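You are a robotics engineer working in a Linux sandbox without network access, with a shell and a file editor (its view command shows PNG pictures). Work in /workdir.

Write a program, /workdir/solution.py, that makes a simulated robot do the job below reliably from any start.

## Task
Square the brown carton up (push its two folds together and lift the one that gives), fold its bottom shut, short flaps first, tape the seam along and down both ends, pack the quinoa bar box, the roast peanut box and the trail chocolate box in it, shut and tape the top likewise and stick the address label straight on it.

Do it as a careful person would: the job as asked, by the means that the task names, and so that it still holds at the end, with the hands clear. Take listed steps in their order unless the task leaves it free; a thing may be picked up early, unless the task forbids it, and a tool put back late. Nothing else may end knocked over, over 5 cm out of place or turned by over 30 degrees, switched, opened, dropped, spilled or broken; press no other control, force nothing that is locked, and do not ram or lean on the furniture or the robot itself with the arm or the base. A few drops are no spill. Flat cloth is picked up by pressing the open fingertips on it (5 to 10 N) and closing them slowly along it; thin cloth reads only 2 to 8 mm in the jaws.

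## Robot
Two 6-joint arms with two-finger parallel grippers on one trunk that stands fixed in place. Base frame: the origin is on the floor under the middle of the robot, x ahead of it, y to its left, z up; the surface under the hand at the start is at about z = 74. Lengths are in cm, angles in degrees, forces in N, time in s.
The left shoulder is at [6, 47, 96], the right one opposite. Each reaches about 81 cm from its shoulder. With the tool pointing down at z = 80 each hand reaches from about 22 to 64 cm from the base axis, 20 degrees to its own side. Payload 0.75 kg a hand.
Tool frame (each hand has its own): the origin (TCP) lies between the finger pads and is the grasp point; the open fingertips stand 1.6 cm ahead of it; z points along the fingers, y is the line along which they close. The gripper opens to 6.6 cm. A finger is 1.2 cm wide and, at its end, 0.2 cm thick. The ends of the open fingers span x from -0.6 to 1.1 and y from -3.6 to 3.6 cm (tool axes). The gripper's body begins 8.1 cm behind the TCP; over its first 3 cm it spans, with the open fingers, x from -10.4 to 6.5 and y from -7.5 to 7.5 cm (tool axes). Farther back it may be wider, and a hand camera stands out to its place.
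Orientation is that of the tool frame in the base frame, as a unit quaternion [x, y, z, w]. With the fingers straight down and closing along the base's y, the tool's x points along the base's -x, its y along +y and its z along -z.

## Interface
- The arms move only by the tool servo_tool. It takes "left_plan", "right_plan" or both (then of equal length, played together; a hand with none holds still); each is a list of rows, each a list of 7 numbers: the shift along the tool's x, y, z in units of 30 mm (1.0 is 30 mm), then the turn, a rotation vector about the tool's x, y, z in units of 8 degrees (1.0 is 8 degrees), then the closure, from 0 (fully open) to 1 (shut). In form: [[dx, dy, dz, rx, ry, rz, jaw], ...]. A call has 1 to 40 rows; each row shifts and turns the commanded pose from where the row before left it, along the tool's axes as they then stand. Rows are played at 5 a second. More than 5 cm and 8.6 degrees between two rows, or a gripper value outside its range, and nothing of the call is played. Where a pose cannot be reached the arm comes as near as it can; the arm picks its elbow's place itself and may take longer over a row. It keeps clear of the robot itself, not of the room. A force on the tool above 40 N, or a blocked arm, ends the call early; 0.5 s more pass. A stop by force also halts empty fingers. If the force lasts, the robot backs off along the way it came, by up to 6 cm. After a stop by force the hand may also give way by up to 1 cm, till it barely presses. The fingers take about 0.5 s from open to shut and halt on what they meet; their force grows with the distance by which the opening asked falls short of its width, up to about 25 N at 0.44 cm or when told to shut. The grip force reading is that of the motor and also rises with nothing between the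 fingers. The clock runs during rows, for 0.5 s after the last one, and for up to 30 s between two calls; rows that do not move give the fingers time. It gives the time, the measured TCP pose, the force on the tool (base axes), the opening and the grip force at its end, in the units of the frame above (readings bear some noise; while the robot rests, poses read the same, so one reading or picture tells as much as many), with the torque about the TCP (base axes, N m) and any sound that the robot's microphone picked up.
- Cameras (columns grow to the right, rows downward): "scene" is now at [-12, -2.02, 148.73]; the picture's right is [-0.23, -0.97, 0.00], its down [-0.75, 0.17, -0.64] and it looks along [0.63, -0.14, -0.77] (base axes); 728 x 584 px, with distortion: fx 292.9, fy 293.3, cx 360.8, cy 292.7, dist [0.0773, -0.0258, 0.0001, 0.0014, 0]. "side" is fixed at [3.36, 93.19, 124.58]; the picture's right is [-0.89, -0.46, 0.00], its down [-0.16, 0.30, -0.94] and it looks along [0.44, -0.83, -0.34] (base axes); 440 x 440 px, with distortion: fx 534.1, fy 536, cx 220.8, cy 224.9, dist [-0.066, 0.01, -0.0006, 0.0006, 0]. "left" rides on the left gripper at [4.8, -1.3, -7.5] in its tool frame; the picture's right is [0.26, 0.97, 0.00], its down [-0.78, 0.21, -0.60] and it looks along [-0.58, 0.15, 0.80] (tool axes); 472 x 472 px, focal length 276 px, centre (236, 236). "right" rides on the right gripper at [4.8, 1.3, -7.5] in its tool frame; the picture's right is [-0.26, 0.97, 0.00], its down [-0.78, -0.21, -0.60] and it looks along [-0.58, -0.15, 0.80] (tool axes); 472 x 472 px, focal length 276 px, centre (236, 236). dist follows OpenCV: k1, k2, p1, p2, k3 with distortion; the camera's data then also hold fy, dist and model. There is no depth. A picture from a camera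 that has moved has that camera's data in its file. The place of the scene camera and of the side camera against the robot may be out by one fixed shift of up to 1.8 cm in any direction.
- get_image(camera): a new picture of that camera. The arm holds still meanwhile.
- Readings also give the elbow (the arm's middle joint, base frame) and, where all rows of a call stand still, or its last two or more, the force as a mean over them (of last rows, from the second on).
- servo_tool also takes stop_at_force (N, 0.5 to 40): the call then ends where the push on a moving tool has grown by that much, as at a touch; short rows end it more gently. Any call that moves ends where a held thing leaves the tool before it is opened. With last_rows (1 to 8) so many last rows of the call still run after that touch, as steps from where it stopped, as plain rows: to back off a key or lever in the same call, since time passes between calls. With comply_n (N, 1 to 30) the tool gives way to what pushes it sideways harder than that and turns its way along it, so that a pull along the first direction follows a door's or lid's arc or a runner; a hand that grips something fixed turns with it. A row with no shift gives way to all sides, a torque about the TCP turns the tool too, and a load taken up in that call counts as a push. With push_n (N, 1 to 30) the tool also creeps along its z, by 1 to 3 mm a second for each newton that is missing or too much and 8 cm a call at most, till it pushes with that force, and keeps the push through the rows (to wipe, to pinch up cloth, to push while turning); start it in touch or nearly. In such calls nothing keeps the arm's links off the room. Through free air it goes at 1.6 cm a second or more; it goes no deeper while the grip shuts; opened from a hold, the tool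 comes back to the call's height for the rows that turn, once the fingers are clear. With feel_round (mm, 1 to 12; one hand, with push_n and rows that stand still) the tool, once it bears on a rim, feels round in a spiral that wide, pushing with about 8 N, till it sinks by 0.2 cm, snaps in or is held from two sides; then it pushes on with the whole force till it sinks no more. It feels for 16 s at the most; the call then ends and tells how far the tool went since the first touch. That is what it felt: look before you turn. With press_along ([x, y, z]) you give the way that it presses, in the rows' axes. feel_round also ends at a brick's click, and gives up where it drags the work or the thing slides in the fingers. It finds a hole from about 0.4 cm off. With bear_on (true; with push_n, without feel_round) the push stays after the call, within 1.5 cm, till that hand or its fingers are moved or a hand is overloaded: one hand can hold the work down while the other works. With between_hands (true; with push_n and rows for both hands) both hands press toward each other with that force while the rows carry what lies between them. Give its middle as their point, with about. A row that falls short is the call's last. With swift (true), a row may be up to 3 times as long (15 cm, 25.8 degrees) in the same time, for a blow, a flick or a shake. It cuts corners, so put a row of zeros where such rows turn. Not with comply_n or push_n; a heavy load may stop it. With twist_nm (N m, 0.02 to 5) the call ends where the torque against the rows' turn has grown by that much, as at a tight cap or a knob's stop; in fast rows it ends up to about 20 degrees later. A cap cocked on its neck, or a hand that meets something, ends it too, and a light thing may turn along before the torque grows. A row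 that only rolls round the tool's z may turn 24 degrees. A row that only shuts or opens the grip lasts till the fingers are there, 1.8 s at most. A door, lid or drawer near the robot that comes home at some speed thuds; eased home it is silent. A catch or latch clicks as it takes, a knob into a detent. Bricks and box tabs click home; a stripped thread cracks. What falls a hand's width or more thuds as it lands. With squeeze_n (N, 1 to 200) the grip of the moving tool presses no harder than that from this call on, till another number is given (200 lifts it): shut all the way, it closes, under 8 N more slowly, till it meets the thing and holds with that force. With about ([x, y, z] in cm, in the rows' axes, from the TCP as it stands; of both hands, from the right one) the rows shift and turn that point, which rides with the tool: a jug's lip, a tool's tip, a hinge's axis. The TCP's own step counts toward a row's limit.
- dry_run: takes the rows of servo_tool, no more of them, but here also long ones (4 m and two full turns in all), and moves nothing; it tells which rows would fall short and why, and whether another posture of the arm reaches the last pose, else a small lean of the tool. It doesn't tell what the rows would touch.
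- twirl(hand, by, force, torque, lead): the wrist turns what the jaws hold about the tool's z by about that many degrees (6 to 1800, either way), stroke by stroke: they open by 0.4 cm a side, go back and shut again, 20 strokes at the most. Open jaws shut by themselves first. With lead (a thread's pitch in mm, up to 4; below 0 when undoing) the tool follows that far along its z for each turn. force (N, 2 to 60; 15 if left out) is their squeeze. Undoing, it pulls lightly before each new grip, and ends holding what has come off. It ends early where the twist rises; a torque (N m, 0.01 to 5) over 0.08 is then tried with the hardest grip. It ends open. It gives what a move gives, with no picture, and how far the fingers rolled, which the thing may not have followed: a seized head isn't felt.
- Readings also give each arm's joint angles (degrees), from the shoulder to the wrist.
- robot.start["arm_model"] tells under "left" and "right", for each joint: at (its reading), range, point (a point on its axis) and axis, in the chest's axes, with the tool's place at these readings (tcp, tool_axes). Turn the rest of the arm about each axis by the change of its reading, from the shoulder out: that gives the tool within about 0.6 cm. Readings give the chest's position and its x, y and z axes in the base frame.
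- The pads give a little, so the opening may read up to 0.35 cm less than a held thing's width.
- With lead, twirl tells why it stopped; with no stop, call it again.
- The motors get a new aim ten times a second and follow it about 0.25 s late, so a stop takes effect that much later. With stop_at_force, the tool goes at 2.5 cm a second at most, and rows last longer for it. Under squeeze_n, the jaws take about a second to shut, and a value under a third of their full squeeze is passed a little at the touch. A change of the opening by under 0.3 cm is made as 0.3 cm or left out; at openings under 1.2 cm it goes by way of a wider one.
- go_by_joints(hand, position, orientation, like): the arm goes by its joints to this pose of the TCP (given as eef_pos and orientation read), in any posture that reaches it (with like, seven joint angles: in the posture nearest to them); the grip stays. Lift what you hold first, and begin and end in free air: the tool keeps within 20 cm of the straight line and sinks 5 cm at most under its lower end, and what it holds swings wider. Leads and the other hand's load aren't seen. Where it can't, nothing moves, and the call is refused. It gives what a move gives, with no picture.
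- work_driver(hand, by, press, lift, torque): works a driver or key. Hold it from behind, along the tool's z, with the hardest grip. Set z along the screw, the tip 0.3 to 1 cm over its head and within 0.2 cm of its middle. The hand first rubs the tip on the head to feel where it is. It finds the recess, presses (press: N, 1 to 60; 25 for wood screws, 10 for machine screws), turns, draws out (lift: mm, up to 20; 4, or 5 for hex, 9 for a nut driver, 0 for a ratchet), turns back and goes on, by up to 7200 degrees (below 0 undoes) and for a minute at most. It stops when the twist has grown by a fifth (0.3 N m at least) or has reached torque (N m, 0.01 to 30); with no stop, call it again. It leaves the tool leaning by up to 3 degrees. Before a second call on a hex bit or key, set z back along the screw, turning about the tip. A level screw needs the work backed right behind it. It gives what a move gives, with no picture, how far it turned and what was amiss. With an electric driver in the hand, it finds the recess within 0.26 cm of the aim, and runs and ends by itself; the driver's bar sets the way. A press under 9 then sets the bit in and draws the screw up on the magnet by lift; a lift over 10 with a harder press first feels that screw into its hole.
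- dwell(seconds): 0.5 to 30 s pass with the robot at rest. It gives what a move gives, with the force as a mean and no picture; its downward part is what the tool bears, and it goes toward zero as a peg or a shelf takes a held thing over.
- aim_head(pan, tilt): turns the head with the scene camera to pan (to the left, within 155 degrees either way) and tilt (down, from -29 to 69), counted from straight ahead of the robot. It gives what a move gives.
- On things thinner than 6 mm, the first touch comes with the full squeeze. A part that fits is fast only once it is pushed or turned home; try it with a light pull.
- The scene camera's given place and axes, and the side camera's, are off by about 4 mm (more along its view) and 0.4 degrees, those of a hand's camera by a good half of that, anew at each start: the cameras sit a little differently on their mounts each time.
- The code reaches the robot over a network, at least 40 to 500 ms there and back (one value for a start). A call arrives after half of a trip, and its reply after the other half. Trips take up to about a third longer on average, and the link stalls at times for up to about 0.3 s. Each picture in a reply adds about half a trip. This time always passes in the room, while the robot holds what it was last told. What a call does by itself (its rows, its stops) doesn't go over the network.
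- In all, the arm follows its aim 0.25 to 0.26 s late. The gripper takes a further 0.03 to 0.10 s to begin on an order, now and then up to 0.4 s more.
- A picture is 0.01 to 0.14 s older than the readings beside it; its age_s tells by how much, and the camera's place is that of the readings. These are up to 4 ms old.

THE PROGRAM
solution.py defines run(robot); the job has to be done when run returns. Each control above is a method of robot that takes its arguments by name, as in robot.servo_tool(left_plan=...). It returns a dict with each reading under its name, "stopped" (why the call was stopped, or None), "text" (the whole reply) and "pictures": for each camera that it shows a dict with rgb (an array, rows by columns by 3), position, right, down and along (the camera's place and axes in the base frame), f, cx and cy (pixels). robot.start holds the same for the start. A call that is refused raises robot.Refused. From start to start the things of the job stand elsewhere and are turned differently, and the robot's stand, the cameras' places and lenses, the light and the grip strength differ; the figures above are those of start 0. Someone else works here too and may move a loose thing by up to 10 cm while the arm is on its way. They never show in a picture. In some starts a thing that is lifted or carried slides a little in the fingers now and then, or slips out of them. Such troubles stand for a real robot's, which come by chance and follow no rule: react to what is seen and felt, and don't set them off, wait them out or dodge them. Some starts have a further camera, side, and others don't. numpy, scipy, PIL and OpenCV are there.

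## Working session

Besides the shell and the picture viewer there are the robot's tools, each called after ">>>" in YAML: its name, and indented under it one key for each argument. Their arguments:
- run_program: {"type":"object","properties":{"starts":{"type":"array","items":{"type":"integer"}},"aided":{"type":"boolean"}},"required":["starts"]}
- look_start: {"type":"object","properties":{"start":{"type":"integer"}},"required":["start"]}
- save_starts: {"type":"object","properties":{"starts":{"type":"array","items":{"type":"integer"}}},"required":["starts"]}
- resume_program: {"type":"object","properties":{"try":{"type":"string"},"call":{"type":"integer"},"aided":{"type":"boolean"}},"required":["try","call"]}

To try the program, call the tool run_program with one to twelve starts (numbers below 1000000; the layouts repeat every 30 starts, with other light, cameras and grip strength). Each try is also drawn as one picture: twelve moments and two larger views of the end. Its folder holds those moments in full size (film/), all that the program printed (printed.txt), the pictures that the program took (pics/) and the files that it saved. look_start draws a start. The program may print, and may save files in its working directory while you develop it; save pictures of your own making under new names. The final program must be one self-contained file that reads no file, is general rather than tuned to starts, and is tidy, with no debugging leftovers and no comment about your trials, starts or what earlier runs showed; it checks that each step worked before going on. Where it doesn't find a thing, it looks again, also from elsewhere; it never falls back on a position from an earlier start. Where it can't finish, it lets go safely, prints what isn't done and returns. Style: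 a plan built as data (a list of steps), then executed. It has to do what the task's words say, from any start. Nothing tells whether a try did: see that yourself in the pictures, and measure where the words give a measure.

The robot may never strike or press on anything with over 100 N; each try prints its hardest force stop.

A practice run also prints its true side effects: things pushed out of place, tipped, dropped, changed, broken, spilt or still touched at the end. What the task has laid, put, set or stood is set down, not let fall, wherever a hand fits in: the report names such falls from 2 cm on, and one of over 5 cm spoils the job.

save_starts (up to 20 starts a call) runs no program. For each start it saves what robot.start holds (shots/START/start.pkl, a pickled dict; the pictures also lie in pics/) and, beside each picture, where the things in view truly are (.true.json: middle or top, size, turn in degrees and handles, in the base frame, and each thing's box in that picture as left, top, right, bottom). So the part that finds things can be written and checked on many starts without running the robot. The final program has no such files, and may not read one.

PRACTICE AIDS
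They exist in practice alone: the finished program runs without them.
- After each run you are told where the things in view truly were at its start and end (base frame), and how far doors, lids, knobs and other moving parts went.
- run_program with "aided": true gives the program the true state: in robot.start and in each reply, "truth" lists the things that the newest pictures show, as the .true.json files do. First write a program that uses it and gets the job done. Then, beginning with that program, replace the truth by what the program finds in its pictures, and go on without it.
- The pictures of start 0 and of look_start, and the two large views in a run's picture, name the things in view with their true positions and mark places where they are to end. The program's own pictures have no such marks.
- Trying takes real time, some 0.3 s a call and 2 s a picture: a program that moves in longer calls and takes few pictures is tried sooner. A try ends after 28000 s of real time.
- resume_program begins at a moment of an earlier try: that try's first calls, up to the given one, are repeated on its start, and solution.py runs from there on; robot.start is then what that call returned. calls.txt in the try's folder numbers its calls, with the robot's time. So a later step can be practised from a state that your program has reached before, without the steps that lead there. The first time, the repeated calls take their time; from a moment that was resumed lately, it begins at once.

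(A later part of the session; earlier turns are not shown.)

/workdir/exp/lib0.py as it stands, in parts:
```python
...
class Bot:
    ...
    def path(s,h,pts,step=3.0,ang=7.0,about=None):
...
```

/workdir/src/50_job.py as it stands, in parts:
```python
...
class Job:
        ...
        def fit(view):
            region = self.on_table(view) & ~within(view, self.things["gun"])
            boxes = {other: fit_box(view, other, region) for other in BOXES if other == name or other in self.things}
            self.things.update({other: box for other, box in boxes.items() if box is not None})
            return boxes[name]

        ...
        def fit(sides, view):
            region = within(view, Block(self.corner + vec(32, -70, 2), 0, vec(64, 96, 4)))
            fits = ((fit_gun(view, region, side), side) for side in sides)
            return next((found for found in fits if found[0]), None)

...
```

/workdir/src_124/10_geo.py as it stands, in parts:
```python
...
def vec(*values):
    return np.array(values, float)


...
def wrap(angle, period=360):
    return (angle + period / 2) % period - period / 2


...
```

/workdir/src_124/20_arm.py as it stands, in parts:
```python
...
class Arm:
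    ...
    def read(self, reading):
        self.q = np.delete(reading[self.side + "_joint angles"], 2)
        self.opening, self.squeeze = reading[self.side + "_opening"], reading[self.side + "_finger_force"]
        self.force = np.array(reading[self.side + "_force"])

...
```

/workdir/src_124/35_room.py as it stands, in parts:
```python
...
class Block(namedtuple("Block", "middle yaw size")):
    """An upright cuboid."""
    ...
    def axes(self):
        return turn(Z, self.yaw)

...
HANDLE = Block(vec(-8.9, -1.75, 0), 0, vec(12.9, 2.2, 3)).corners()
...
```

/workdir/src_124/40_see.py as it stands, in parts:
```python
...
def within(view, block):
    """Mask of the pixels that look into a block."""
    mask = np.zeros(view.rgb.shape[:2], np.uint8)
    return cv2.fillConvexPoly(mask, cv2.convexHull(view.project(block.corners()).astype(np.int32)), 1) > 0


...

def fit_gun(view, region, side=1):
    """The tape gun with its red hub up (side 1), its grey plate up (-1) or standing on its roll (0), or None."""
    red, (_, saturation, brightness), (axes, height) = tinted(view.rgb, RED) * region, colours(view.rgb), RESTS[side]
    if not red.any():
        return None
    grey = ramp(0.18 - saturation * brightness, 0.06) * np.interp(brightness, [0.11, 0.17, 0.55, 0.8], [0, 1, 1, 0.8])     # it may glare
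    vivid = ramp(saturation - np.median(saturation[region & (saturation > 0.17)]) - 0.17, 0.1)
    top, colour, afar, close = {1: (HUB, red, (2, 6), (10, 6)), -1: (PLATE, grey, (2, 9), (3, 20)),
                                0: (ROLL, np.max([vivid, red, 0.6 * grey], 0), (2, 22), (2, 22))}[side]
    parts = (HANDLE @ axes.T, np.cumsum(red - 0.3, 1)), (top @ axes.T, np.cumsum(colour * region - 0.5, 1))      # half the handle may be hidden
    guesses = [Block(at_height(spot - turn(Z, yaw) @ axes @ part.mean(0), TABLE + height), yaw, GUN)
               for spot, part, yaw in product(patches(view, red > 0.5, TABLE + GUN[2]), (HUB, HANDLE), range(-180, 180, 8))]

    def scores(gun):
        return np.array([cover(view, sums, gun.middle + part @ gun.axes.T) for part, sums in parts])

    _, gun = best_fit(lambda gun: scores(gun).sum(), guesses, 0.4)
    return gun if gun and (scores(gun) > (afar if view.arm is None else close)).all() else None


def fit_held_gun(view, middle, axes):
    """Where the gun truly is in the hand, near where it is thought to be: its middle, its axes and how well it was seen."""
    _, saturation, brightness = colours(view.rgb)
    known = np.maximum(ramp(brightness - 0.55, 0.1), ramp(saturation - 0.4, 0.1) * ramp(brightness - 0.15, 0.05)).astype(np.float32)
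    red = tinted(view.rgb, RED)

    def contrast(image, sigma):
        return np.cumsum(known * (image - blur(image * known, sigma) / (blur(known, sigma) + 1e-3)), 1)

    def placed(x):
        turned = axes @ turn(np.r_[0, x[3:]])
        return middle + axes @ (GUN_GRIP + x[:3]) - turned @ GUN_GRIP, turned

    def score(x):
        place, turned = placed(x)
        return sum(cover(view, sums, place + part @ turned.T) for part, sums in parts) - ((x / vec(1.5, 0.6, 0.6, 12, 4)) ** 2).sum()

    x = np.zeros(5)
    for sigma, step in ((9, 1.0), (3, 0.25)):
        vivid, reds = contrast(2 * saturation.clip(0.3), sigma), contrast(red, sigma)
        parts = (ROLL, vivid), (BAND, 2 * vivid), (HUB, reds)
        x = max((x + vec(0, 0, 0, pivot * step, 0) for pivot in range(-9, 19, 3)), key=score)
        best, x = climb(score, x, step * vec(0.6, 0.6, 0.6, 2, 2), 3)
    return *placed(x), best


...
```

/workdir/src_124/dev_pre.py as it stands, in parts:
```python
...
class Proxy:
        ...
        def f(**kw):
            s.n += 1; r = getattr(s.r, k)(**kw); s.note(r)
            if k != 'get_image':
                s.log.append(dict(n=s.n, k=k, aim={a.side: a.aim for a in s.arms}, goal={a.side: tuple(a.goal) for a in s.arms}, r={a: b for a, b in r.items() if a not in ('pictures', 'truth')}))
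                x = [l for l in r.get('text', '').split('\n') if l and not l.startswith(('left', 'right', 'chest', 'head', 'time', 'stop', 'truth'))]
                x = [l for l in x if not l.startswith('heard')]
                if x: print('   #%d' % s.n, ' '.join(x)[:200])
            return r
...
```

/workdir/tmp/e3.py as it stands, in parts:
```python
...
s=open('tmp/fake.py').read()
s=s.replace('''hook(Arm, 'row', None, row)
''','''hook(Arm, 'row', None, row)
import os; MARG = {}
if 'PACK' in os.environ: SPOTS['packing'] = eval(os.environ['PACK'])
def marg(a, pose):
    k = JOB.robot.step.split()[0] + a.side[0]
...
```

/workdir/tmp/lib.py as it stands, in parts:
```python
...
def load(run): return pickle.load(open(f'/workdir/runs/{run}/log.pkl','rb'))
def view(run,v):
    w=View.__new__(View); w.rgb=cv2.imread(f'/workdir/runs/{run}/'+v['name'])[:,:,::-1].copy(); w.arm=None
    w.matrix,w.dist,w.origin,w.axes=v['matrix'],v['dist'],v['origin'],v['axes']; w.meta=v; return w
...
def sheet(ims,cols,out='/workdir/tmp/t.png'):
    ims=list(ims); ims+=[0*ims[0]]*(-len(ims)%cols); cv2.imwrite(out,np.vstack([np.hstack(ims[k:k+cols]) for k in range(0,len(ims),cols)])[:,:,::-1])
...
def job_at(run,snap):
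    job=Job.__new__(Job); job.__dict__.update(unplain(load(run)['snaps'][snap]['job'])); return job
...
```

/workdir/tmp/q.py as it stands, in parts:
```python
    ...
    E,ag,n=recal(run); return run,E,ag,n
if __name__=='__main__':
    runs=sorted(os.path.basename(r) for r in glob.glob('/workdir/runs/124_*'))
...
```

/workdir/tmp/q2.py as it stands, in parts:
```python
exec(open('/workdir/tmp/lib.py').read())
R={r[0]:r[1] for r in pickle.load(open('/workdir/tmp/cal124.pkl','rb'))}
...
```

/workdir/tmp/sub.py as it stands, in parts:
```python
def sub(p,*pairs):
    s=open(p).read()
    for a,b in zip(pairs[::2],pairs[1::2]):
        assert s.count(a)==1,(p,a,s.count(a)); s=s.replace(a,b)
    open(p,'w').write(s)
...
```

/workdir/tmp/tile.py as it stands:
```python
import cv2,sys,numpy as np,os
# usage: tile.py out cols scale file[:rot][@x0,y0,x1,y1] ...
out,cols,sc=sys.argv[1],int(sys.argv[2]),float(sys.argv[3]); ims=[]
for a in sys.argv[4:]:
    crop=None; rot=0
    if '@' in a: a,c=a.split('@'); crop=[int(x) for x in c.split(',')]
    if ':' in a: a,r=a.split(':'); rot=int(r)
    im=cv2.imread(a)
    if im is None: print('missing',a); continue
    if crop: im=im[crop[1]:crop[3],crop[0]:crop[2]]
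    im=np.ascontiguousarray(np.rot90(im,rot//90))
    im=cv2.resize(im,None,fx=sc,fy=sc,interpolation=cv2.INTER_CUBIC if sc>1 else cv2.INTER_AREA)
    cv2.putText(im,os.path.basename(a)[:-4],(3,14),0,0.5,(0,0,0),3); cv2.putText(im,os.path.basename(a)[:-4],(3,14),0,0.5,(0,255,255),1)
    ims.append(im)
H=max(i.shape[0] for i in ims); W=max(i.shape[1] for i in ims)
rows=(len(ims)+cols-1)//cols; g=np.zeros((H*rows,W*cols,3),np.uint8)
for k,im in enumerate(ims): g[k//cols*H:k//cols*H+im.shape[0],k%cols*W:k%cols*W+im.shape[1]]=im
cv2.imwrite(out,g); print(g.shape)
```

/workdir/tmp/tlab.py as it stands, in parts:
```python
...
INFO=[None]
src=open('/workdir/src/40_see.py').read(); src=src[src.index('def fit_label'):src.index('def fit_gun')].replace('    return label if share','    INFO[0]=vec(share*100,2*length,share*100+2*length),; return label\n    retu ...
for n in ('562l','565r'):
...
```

>>> resume_program:
  try: "125_start913"
  call: 150
  aided: true

```text
start 913: the program ran to its end; ended at 1460 s after 368 calls; force stops 2, the hardest at 54 N; side effects: none; picture: runs/126_start913/film.png
truly, at the start (base frame, cm): quinoa bar box middle [42.0, -6.9, 75.9], turned -5.0 degrees; brown carton inside top [47.3, -31.1, 81.8], turned -115.0 degrees; roast peanut box middle [40.8, 2.9, 76.0], turned 5.0 degrees; trail chocolate box middle [52.7, -3.8, 75.5], turned -94.0 degrees; address label middle [60.9, -5.0, 81.5], turned -89.0 degrees; brown carton front bottom flap middle [43.3, -29.2, 74.2], turned to 0.0 degrees (shut 90.0, open 0.0); brown carton left bottom flap middle [45.2, -26.2, 74.8], turned to 0.0 degrees (shut 90.0, open 0.0); brown carton back bottom flap middle [36.9, -42.8, 75.1], turned to 0.0 degrees (shut 90.0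, open 0.0); brown carton left wall middle [52.8, -29.8, 74.8], turned to 2.0 degrees (shut 90.0, open 0.0); brown carton back wall middle [45.0, -46.6, 75.1], turned to 178.0 degrees (shut 90.0, open 0.0); brown carton left top flap middle [60.5, -33.5, 74.8], turned to 0.0 degrees (shut 90.0, open 0.0); brown carton front top flap middle [59.4, -36.8, 74.2], turned to 0.0 degrees (shut 90.0, open 0.0); brown carton back top flap middle [53.0, -50.4, 75.1], turned to 0.0 degrees (shut 90.0, open 0.0)
truly, at the end (base frame, cm): brown carton middle [51.0, -5.9, 86.6], turned 92.0 degrees; quinoa bar box middle [46.9, 20.8, 75.9], turned -90.0 degrees; brown carton inside top [43.4, -6.1, 91.1], turned 92.0 degrees; roast peanut box middle [37.3, 21.2, 76.0], turned -89.0 degrees; trail chocolate box middle [56.3, 20.1, 75.5], turned -89.0 degrees; address label middle [60.9, -5.0, 81.5], turned -89.0 degrees; brown carton right wall middle [42.9, 5.4, 86.6], turned to 87.4 degrees (shut 90.0, open 0.0)
truly, parts that move: brown carton front bottom flap turns from 90 (shut) to 0 (open) degrees: 0 at the start, -22.5 to 0.2 on the way, -10.5 at the end; brown carton left bottom flap turns from 90 (shut) to 0 (open) degrees: 0 at the start, 0 to 91.1 on the way, 53.5 at the end; brown carton back bottom flap turns from 90 (shut) to 0 (open) degrees: 0 at the start, -22.2 to 0.3 on the way, -10.1 at the end; brown carton left wall turns from 90 (shut) to 0 (open) degrees: 2 at the start, 2 to 135 on the way, 87.4 at the end; brown carton back wall turns from 90 (shut) to 0 (open) degrees: 178 at the start, 45 to 178 on the way, 92.6 at the end; brown carton left top flap turns from 90 (shut) to 0 (open) degrees: 0 at the start, 0 to 0 on the way, 0 at the end; brown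 carton front top flap turns from 90 (shut) to 0 (open) degrees: 0 at the start, -0.4 to 6.1 on the way, 1.1 at the end; brown carton back top flap turns from 90 (shut) to 0 (open) degrees: 0 at the start, -1.4 to 1.2 on the way, -0 at the end
#214 9 fold_short TROUBLE the move was stopped: stopped in row 3 (left hand): the force on the tool passed its limit at 41 N (the readings are from after the stop); the command
#277 edge TROUBLE the tape gun was not found
#304 edge TROUBLE the tape gun was not found
#331 edge TROUBLE the tape gun was not found
#358 edge TROUBLE the tape gun was not found
#385 edge TROUBLE the tape gun was not found
#412 edge TROUBLE the tape gun was not found
#423 edge TROUBLE the tape gun does not lie ready to hand
#445 edge TROUBLE the tape gun was not found
#472 edge TROUBLE the tape gun was not found
#500 edge TROUBLE the move was stopped: stopped in row 6 (right hand): the force on the tool passed its limit at 54 N (the readings are from after the stop); the comman
None
end at call 518 edge
```

```bash
cd /workdir; tr -s ' ' < runs/126_start913/notes.txt | sed "s/'name': 'red tape gun', //; s/'size': \[30.7, 12.5, 5.8\], //" | cut -c1-330; python3 tmp/tile.py tmp/t.png 5 2 $(for f in $(ls runs/126_start913/*s.png runs/126_start913/*s[et]*.png | sort | awk -F/ '{n=substr($3,1,3)+0; if (n>=250 && n-l>3) {print; l=n}}' | head -25); do echo $f@380,170,580,330; done)
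```

```text
#151 carton [39.5 -0.1 86.5] yaw 174 wall 88 q 0.47 [ -8. -12. -4. 1.] T [40.0, 7.8, 86.6] 175.0 90 fb=-9
#156 hold L lag[1.6 1.1 0. ] F[-6. -1. 0.] R lag[-0.3 -0.1 0. ] F[ 5. 8. -1.] T [42.0, 6.3, 86.9] 172.0 89 bb=-13 fb=-12 rw=70 lw=70
#162 carton [39.2 -0.9 86.5] yaw 173 wall 76 q 0.44 [ -6. -10. -4. 0.] T [41.2, 6.7, 86.6] 174.0 90 fb=-9
#162 -- 8 fold the bottom's right short flap
#167 hold L lag[ 0.3 0.4 -0. ] F[ 4. -8. 0.] R lag[ 0.8 -0.9 0.1] F[3. 8. 1.] T [37.4, 7.3, 86.7] 174.0 90 bb=-22 fb=-22 rw=103 lw=103
#173 carton [39. -2.1 86.5] yaw -179 wall 81 q 0.32 [11. 11. -4. -1.] T [39.4, 7.3, 86.6] 174.0 90 fb=-10
#173 carton [39.3 -0.7 86.5] yaw 173 wall 91 q 0.46 [ -9. -12. 1. 1.] T [39.4, 7.3, 86.6] 174.0 90 fb=-10
#181 carton [44.3 -8.6 86.5] yaw 91 wall 90 q 0.56 [-14. -12. -0. -1.] T [51.6, -8.0, 86.6] 92.0 90
#193 hold L lag[-0.2 -0.2 0.4] F[ 5. -3. 1.] R lag[-0.4 0.1 0.1] F[0. 1. 3.] T [52.1, -7.5, 86.6] 93.0 90 rb=3 lb=91 fb=-10 lw=88 bb=-10 rw=88
#197 carton [44.7 -8.3 86.5] yaw 92 wall 88 q 0.62 [-14. -12. 2. 54.] T [52.0, -7.8, 86.6] 93.0 90
#197 -- 9 fold the bottom's left short flap
#211 hold L lag[-0.9 -0.3 -0.8] F[ 0. 4. 20.] R lag[-0.4 0.5 0.3] F[-3. -6. 1.] T [51.3, -7.8, 86.6] 99.0 90 lb=65 rb=81 lw=86 fb=-10 rw=86 bb=-14
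#214 TROUBLE the move was stopped: stopped in row 3 (left hand): the force on the tool passed its limit at 41 N (the readings are from after the stop); the commanded pose is now the measured one [('steps', 't = carry_out(job, actions)'), ('carry_out', 'job.retreat()'), ('retreat', 'body.move({arm: [arm.pose] for arm in body.arms
#221 carton [43.9 -3.7 86.5] yaw 101 wall 88 q 0.61 [-12. -11. 76. 54.] T [51.2, -2.1, 86.6] 102.0 90 rw=87 rb=68
#229 carton [44. -8. 86.5] yaw 92 wall 88 q 0.63 [-16. -10. 72. 54.] T [51.4, -7.6, 86.6] 93.0 90
#242 hold L lag[ 0.1 -0.2 -0. ] F[1. 0. 2.] R lag[-0.3 0.2 0. ] F[-0. -0. 1.] T [51.0, -5.9, 86.6] 92.0 90 lb=54 rb=90 lw=87 fb=-10 bb=-10
#246 carton [43.6 -6.2 86.5] yaw 91 wall 88 q 0.68 [-17. -10. 72. 54.] T [51.0, -5.9, 86.6] 92.0 90
#247 gun [ 67.7 -67. 76.9] 0.9999999999999996 1 None
#255 edge (30, -30) 75.70445441249902
#261 {'centre': [44.7, -50.2, 78.9], 'yaw': -30.0, 'tilt': 90, 'foot_top_z': [67.6, 90.3], 'handles': [[36.6, -45.6, 77.2]]}
#277 TROUBLE the tape gun was not found [('lay_gun_ready', '(gun, side), home = self.find_gun(), self.home'), ('new', 'r = old(*a, **k)'), ('find_gun', 'self.things["gun"], side = self.seek("tape gun", partial(fit')] L lag[ 0.2 0.1 -0. ] F[ 0. -0. 2.] R lag[-0.1 0.3 -0. ] F[-2. 2. -1.]
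#285 gun [ 54.9 -63.8 79. ] -65.6 0 {'centre': [44.7, -50.2, 78.9], 'yaw': -30.0, 'tilt': 90, 'foot_top_z': [67.6, 90.3], 'handles': [[36.6, -45.6, 77.2]]}
#304 TROUBLE the tape gun was not found [('lay_gun_ready', '(gun, side), home = self.find_gun(), self.home'), ('new', 'r = old(*a, **k)'), ('find_gun', 'self.things["gun"], side = self.seek("tape gun", partial(fit')] L lag[0.1 0.1 0.2] F[0. 0. 2.] R lag[-0.2 0. 0.2] F[-3. 1. -1.]
#312 gun [ 54.4 -62.7 79. ] -65.2 0 {'centre': [44.7, -50.2, 78.9], 'yaw': -30.0, 'tilt': 90, 'foot_top_z': [67.6, 90.3], 'handles': [[36.6, -45.6, 77.2]]}
#331 TROUBLE the tape gun was not found [('lay_gun_ready', '(gun, side), home = self.find_gun(), self.home'), ('new', 'r = old(*a, **k)'), ('find_gun', 'self.things["gun"], side = self.seek("tape gun", partial(fit')] L lag[0.1 0.2 0.2] F[ 0. -0. 2.] R lag[0.1 0.3 0.1] F[-2. 2. -2.]
#339 gun [ 55. -64.1 79. ] -65.6 0 {'centre': [44.7, -50.2, 78.9], 'yaw': -30.0, 'tilt': 90, 'foot_top_z': [67.6, 90.3], 'handles': [[36.5, -45.6, 77.2]]}
#358 TROUBLE the tape gun was not found [('lay_gun_ready', '(gun, side), home = self.find_gun(), self.home'), ('new', 'r = old(*a, **k)'), ('find_gun', 'self.things["gun"], side = self.seek("tape gun", partial(fit')] L lag[0.1 0.2 0.2] F[ 0. -0. 1.] R lag[-0.3 0.1 -0.2] F[-1. 3. -1.]
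#366 gun [ 54.8 -63.9 79. ] -65.4 0 {'centre': [44.7, -50.2, 78.9], 'yaw': -30.0, 'tilt': 90, 'foot_top_z': [67.6, 90.3], 'handles': [[36.5, -45.6, 77.2]]}
#385 TROUBLE the tape gun was not found [('lay_gun_ready', '(gun, side), home = self.find_gun(), self.home'), ('new', 'r = old(*a, **k)'), ('find_gun', 'self.things["gun"], side = self.seek("tape gun", partial(fit')] L lag[0.1 0.3 0.4] F[ 1. -1. 2.] R lag[-0.1 0.4 -0.1] F[-2. 1. -1.]
#393 gun [ 54.4 -62.7 79. ] -65.4 0 {'centre': [44.7, -50.2, 78.9], 'yaw': -30.0, 'tilt': 90, 'foot_top_z': [67.6, 90.3], 'handles': [[36.5, -45.6, 77.2]]}
#412 TROUBLE the tape gun was not found [('lay_gun_ready', '(gun, side), home = self.find_gun(), self.home'), ('new', 'r = old(*a, **k)'), ('find_gun', 'self.things["gun"], side = self.seek("tape gun", partial(fit')] L lag[0.1 0.2 0. ] F[-0. -1. 2.] R lag[-0.1 0.3 0.2] F[-2. 2. -1.]
#420 gun [ 54.6 -63.3 79. ] -65.4 0 {'centre': [44.6, -50.2, 78.9], 'yaw': -30.0, 'tilt': 90, 'foot_top_z': [67.6, 90.3], 'handles': [[36.5, -45.6, 77.2]]}
#423 TROUBLE the tape gun does not lie ready to hand [('run', 'dev(job)'), ('dev', 'print(carry_out(job, [(Job.lay_gun_ready,)]))'), ('carry_out', 'action(job, *arguments)')] L lag[-0.2 -0.3 0.2] F[ 0. -0. 2.] R lag[ 0.2 -0.2 -0.1] F[ 4. -2. 1.]
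#445 TROUBLE the tape gun was not found [('lay_gun_ready', '(gun, side), home = self.find_gun(), self.home'), ('new', 'r = old(*a, **k)'), ('find_gun', 'self.things["gun"], side = self.seek("tape gun", partial(fit')] L lag[ 0.1 -0.1 0.3] F[ 1. -0. 1.] R lag[-0. -0. -0.1] F[-2. 1. -0.]
#453 gun [ 54.1 -62.2 79. ] -65.6 0 {'centre': [44.6, -50.2, 78.9], 'yaw': -30.0, 'tilt': 90, 'foot_top_z': [67.6, 90.3], 'handles': [[36.5, -45.6, 77.2]]}
#472 TROUBLE the tape gun was not found [('lay_gun_ready', '(gun, side), home = self.find_gun(), self.home'), ('new', 'r = old(*a, **k)'), ('find_gun', 'self.things["gun"], side = self.seek("tape gun", partial(fit')] L lag[0.1 0.2 0.3] F[0. 0. 1.] R lag[-0.1 0. -0.2] F[-1. 1. -1.]
#482 gun [ 44.7 -51.4 79. ] -32.0 0 {'centre': [44.2, -50.0, 78.9], 'yaw': -30.0, 'tilt': 90, 'foot_top_z': [67.6, 90.3], 'handles': [[36.1, -45.3, 77.2]]}
#498 gun [ 39.9 -75.7 76.9] -88.4 -1 {'centre': [37.1, -59.7, 76.9], 'yaw': -51.0, 'tilt': 0, 'foot_top_z': [74.0, 79.8], 'handles': [[29.8, -53.5, 76.9]]}
#500 TROUBLE the move was stopped: stopped in row 6 (right hand): the force on the tool passed its limit at 54 N (the readings are from after the stop); the commanded pose is now the measured one [('fetch_gun', 'self.lead_gun(poses if reach("right", poses[:2]) > 3 else ma'), ('lead_gun', 'body.go(arm, poses[0]._replace(gap=OPEN)
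#507 gun [ 37.6 -60.8 76.9] -52.0 1 {'centre': [37.9, -60.1, 76.9], 'yaw': -51.0, 'tilt': 0, 'foot_top_z': [74.0, 79.8], 'handles': [[30.7, -53.9, 76.9]]}
#517 gun [ 66.6 -67.8 76.9] 0.6000000000000014 1 None
#518 None
(1600, 2000, 3)
```

View /workdir/tmp/t.png

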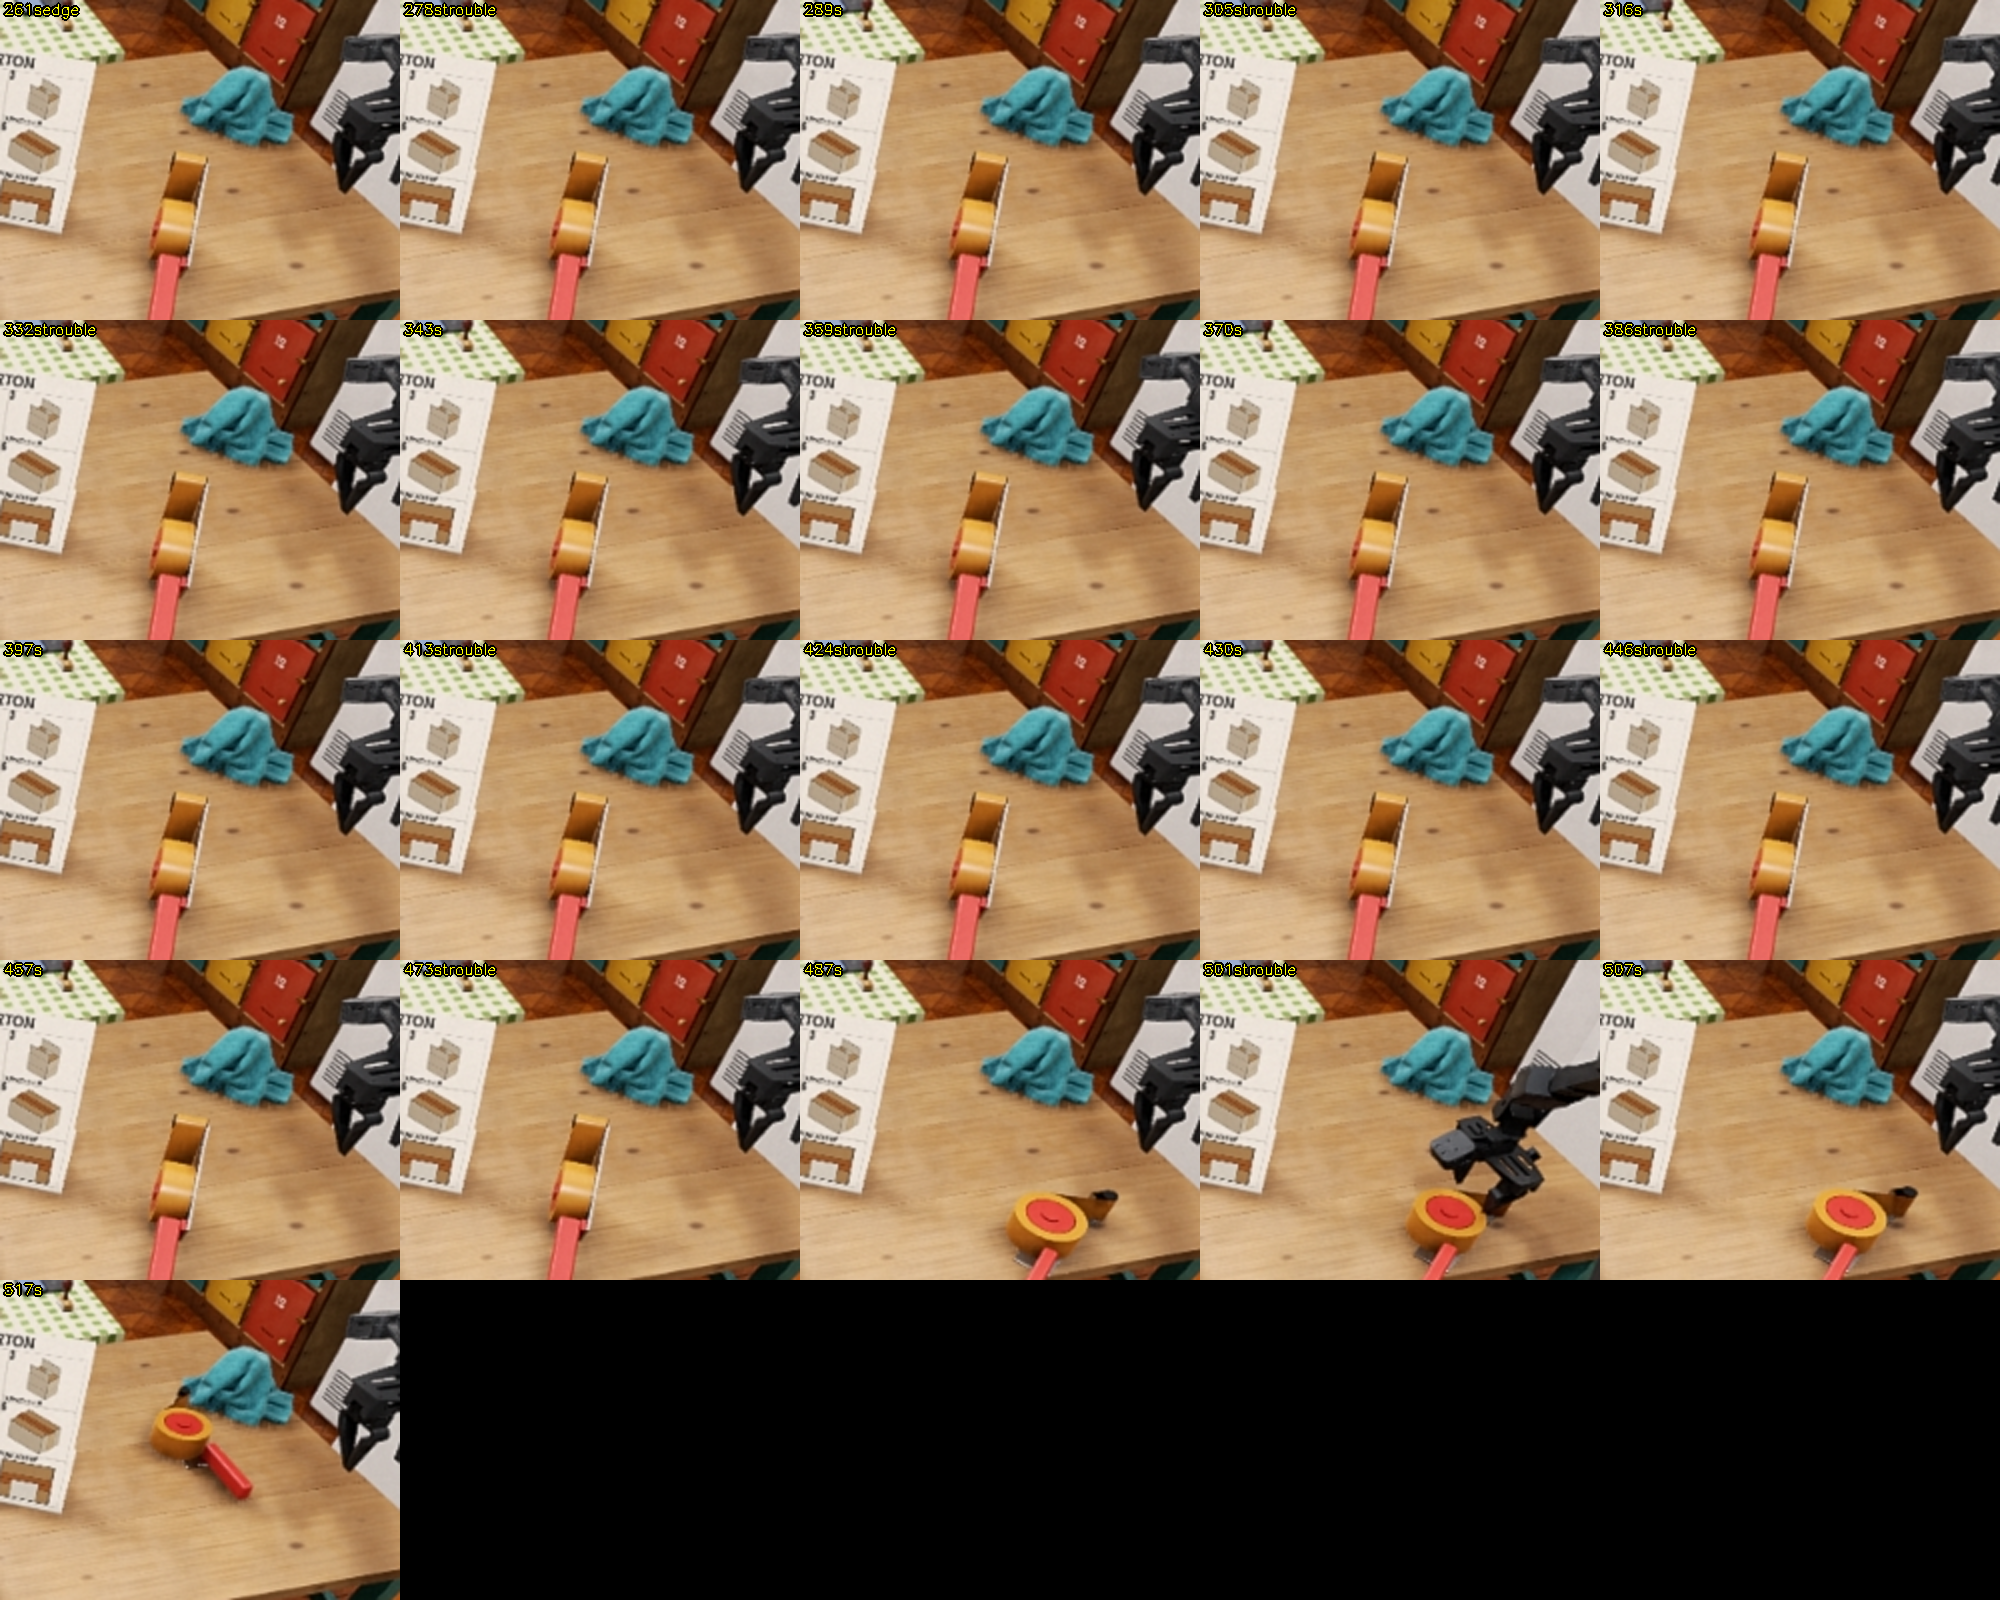

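```bash
cd /workdir && ls -t tmp/*.py | head -12 | tr '\n' ' '; cat > tmp/g1.py <<'E'
exec(open('/workdir/tmp/lib.py').read())
import inspect
src=open('/workdir/src/40_see.py').read(); s=src[src.index('def fit_gun'):src.index('def fit_held_gun')]
exec(s.replace('def fit_gun','def fit_gun2').replace('return gun if gun and (scores(gun) > (afar if view.arm is None else close)).all() else None','return gun and (gun, scores(gun))'))
run='126_start913'; L=load(run); corner=job_at(run,'end').corner; ims=[]
for v in L['views']:
    n=int(v['name'][:3])
    if 262<=n<=277 and n!=263 or 486<=n<=498:
        w=view(run,v); region=within(w, Block(corner + vec(32, -70, 2), 0, vec(64, 96, 4)))
        print(v['name'],*[(side,)+((f[0].middle[:2].round(),round(f[0].yaw),f[1].round(1)) if (f:=fit_gun2(w,region,side)) else ()) for side in (1,-1,0)])
        im=w.rgb.copy(); im[~region]//=2; ims.append(cv2.resize(im,(400,400)))
sheet(ims,5)
E
python3 tmp/g1.py | sed 's/array//g'
```

```text
tmp/fake2.py tmp/e.py tmp/shear.py tmp/q2.py tmp/q.py tmp/tp.py tmp/far.py tmp/near.py tmp/refold.py tmp/held.py tmp/strokes.py tmp/lib.py 262s.png (1, ([ 35., -45.]), 126, ([12.8,  2.8])) (-1, ([ 45., -53.]), -26, ([ 24.8, -31.7])) (0, ([ 45., -51.]), -30, ([30.6,  9.1]))
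265l.png (1, ([ 46., -52.]), -39, ([25.6,  3.5])) (-1, ([ 52., -38.]), 88, ([-0.6,  7.7])) (0, ([ 46., -52.]), -32, ([30.6, 18.5]))
267l.png (1, ([ 50., -55.]), 96, ([ 6.5, -1.2])) (-1, ([ 41., -61.]), -90, ([ 1.3, 16.5])) (0, ([ 55., -63.]), -65, ([ 2.8, 33.2]))
269l.png (1, ([ 45., -52.]), -41, ([24.6,  3.2])) (-1, ([ 50., -40.]), 90, ([4.1, 3.6])) (0, ([ 45., -52.]), -31, ([28.5, 25.8]))
272r.png (1, ([ 47., -50.]), -29, ([ 24.8, -10.3])) (-1, ([ 32., -58.]), -87, ([1.5, 6.5])) (0, ([ 45., -51.]), -30, ([29.6, 30.4]))
274r.png (1, ([ 47., -49.]), -26, ([ 20.8, -11.8])) (-1, ([ 45., -52.]), -27, ([ 20.8, -31.5])) (0, ([ 45., -51.]), -29, ([ 22.4, -15.4]))
276r.png (1, ([ 47., -50.]), -30, ([25.5, -9.4])) (-1, ([ 55., -46.]), 29, ([5.3, 3.8])) (0, ([ 46., -52.]), -30, ([30.4, 32.6]))
487s.png (1, ([ 37., -60.]), -52, ([ 1.9, 13.3])) (-1, ([ 44., -68.]), -33, ([ 14.9, -32.1])) (0, ([ 41., -60.]), -184, ([-11.8,  50.3]))
488s.png (1, ([ 37., -60.]), -52, ([ 1.9, 13.3])) (-1, ([ 44., -68.]), -33, ([ 14.9, -32.1])) (0, ([ 41., -60.]), -185, ([-11.7,  50.3]))
490l.png (1, ([ 37., -60.]), -63, ([0.9, 5.7])) (-1, ([ 37., -77.]), -100, ([ 2.9, -0.3])) (0, ([ 39., -59.]), 114, ([ 6.2, 20.8]))
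492l.png (1,) (-1,) (0,)
494l.png (1, ([ 37., -60.]), -64, ([1.2, 5.4])) (-1, ([ 35., -76.]), -113, ([ 3.3, -2.7])) (0, ([ 39., -59.]), 114, ([ 4.1, 20.2]))
497r.png (1, ([ 42., -65.]), 117, ([-5.4, 10. ])) (-1, ([ 40., -76.]), -88, ([ 7.9, 27.4])) (0, ([ 40., -62.]), 104, ([-2.4, 28.2]))
```

View /workdir/tmp/t.png

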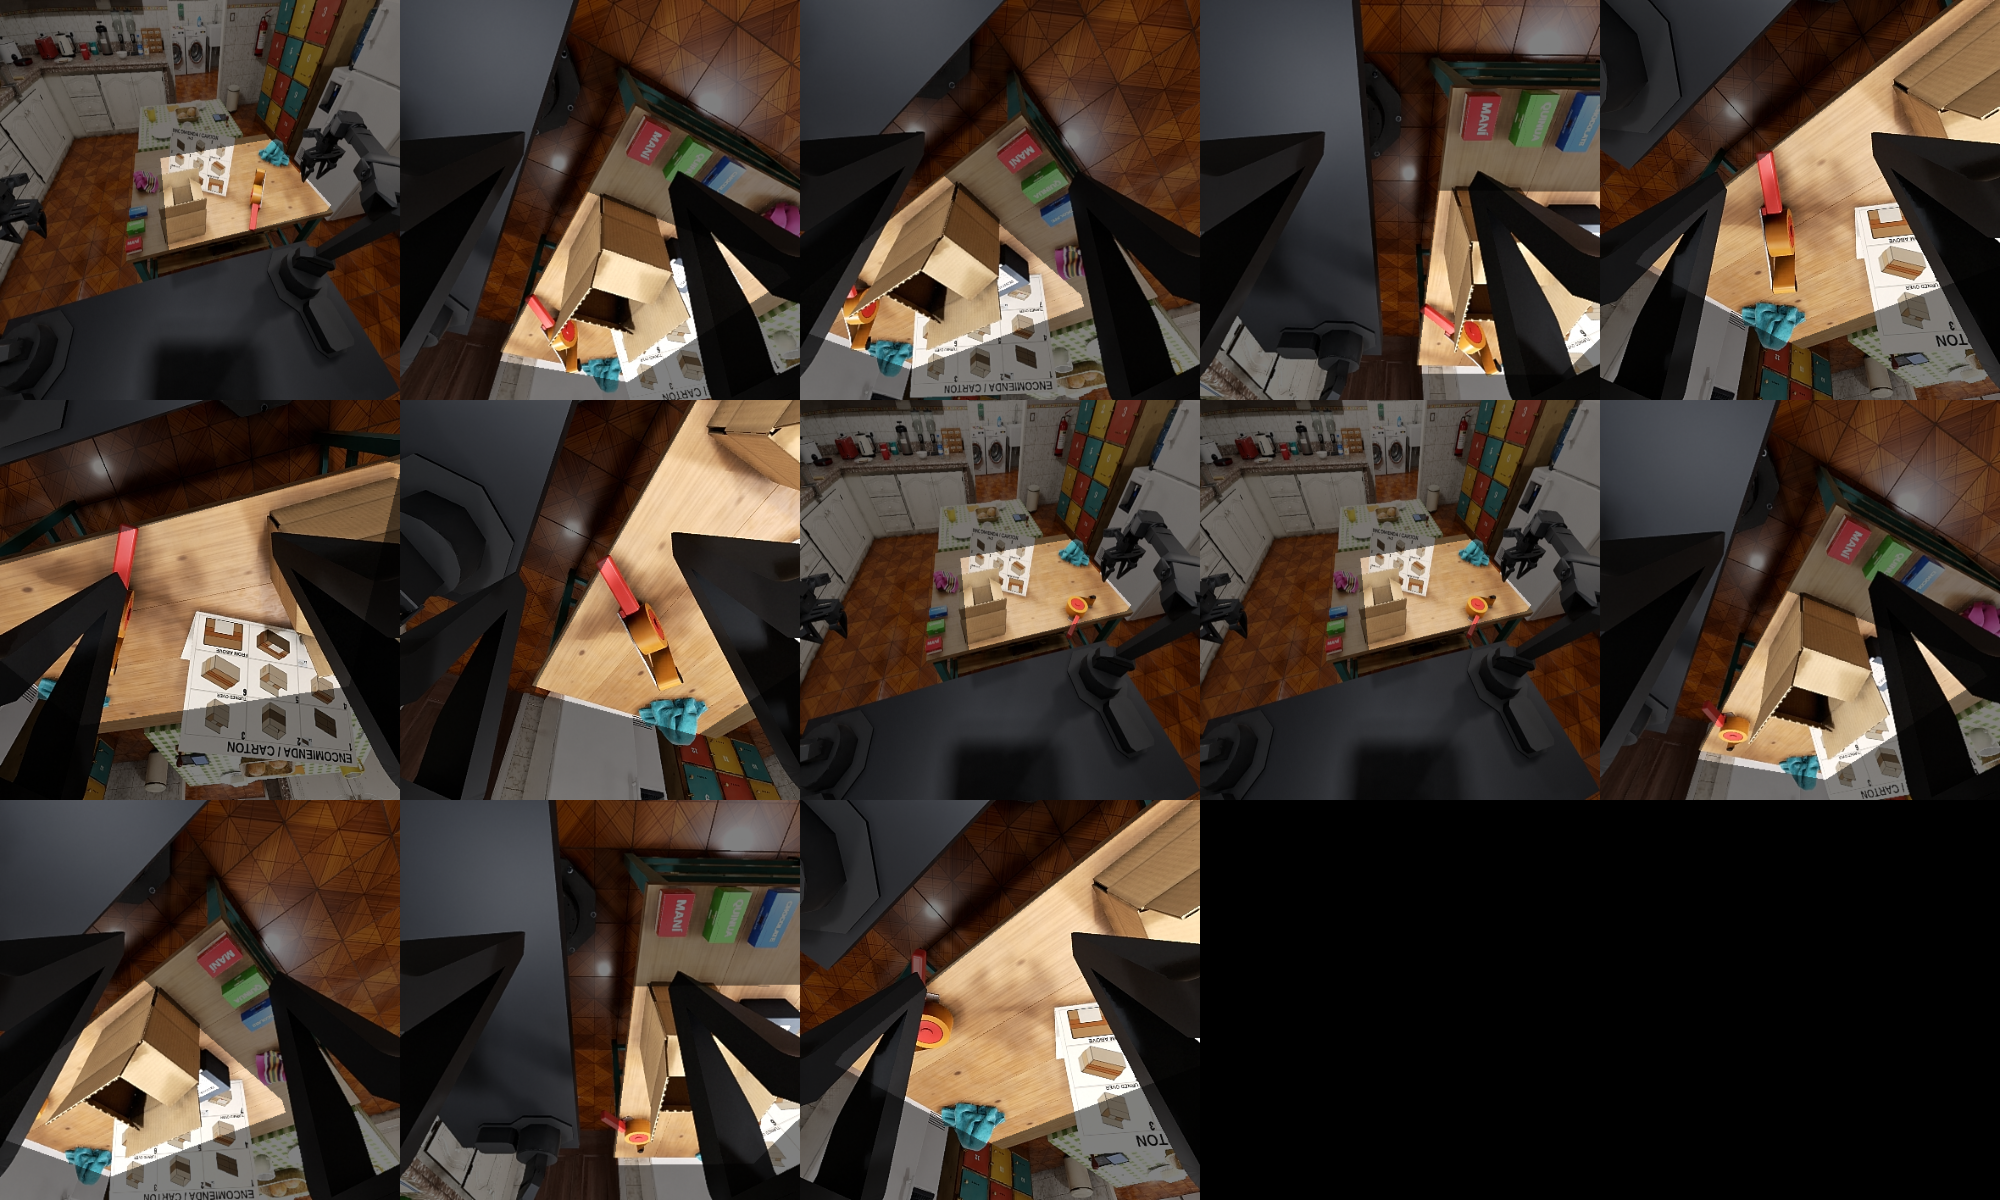

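```bash
cd /workdir && cat > tmp/e.py <<'E'
import sys; sys.path.insert(0,'tmp')
from sub import *
sub('src/40_see.py','(2, 22), (2, 22))}[side]','(2, 3), (15, 12))}[side]',
'''    parts = (HANDLE @ axes.T, np.cumsum(red - 0.3, 1)), (top @ axes.T, np.cumsum(colour * region - 0.5, 1))      # half the handle may be hidden
''','''    lacking = np.where(region, 0.3, 0.1)        # half the handle may be hidden, or jut out over the table's edge
    parts = (HANDLE @ axes.T, np.cumsum(red - lacking, 1)), (top @ axes.T, np.cumsum(colour * region - 0.5, 1))
''')
E
python3 tmp/e.py; cat > tmp/g2.py <<'E'
exec(open('/workdir/tmp/lib.py').read())
src=open('/workdir/src_124/40_see.py').read(); s=src[src.index('def fit_gun'):src.index('def fit_held_gun')]
exec(s.replace('def fit_gun','def fit_old'))
from multiprocessing import Pool
def f(run):
    out=[]; n=0
    try: L=load(run); corner=L['snaps']['end']['job']['corner']
    except Exception: return 0,out
    seen=set()
    for v in L['views']:
        g=v['truth'].get('red tape gun')
        if v['side'] or not g or g['centre'][2]>80 or v['name'][4]!='.': continue
        key=(round(g['centre'][0]/8),round(g['centre'][1]/8),round(g['yaw']/30),round(g['tilt']/45))
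        if key in seen: continue
        seen.add(key); n+=1
        w=view(run,v); region=within(w, Block(corner + vec(32, -70, 2), 0, vec(64, 96, 4)))
        r=[next(((x.middle[:2].round().tolist(),round(wrap(x.yaw)),side) for side in (1,-1,0) if (x:=fit(w,region,side))),None) for fit in (fit_old,fit_gun)]
        ok=[x is not None and np.linalg.norm(np.subtract(x[0],g['centre'][:2]))<3.5 and x[2]==1-round(g['tilt']/90) for x in r]
        if not all(ok) or g['tilt']>20: out.append(f"{run} {v['name']} {g['centre']} {g['yaw']} {g['tilt']} old {r[0]} new {r[1]} {list(map(int,ok))}")
    return n,out
if __name__=='__main__':
    runs=sorted(os.path.basename(r) for r in glob.glob('/workdir/runs/1[012]*'))
    N=0
    for n,o in Pool(2).imap(f,runs):
        N+=n
        for l in o: print(l,flush=True)
    print(N)
E
export OMP_NUM_THREADS=1; time timeout 170 python3 tmp/g2.py
```

```text
116_start373 529s.png [58.2, -65.3, 76.7] 144.0 174 old ([58.0, -66.0], 141, -1) new ([58.0, -66.0], 141, -1) [1, 1]
118_start637 003s.png [55.7, -49.2, 76.9] 13.0 0 old ([59.0, -51.0], 13, 1) new ([59.0, -51.0], 13, 1) [0, 0]
120_start660 241s.png [56.8, -49.5, 76.7] 126.0 176 old ([58.0, -50.0], 123, -1) new ([58.0, -50.0], 123, -1) [1, 1]
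121_start660 340s.png [53.3, -53.6, 78.9] 113.0 90 old ([53.0, -54.0], 113, 0) new ([53.0, -54.0], 113, 0) [1, 1]
123_start660 385s.png [51.8, -56.8, 76.7] 138.0 176 old ([53.0, -57.0], 135, -1) new ([53.0, -57.0], 135, -1) [1, 1]
126_start913 262s.png [44.7, -50.2, 78.9] -30.0 90 old None new ([45.0, -51.0], -30, 0) [0, 1]
126_start913 487s.png [37.1, -59.7, 76.9] -51.0 0 old None new ([37.0, -60.0], -52, 1) [0, 1]
94
real	0m30.067s
user	0m50.168s
sys	0m1.186s
```

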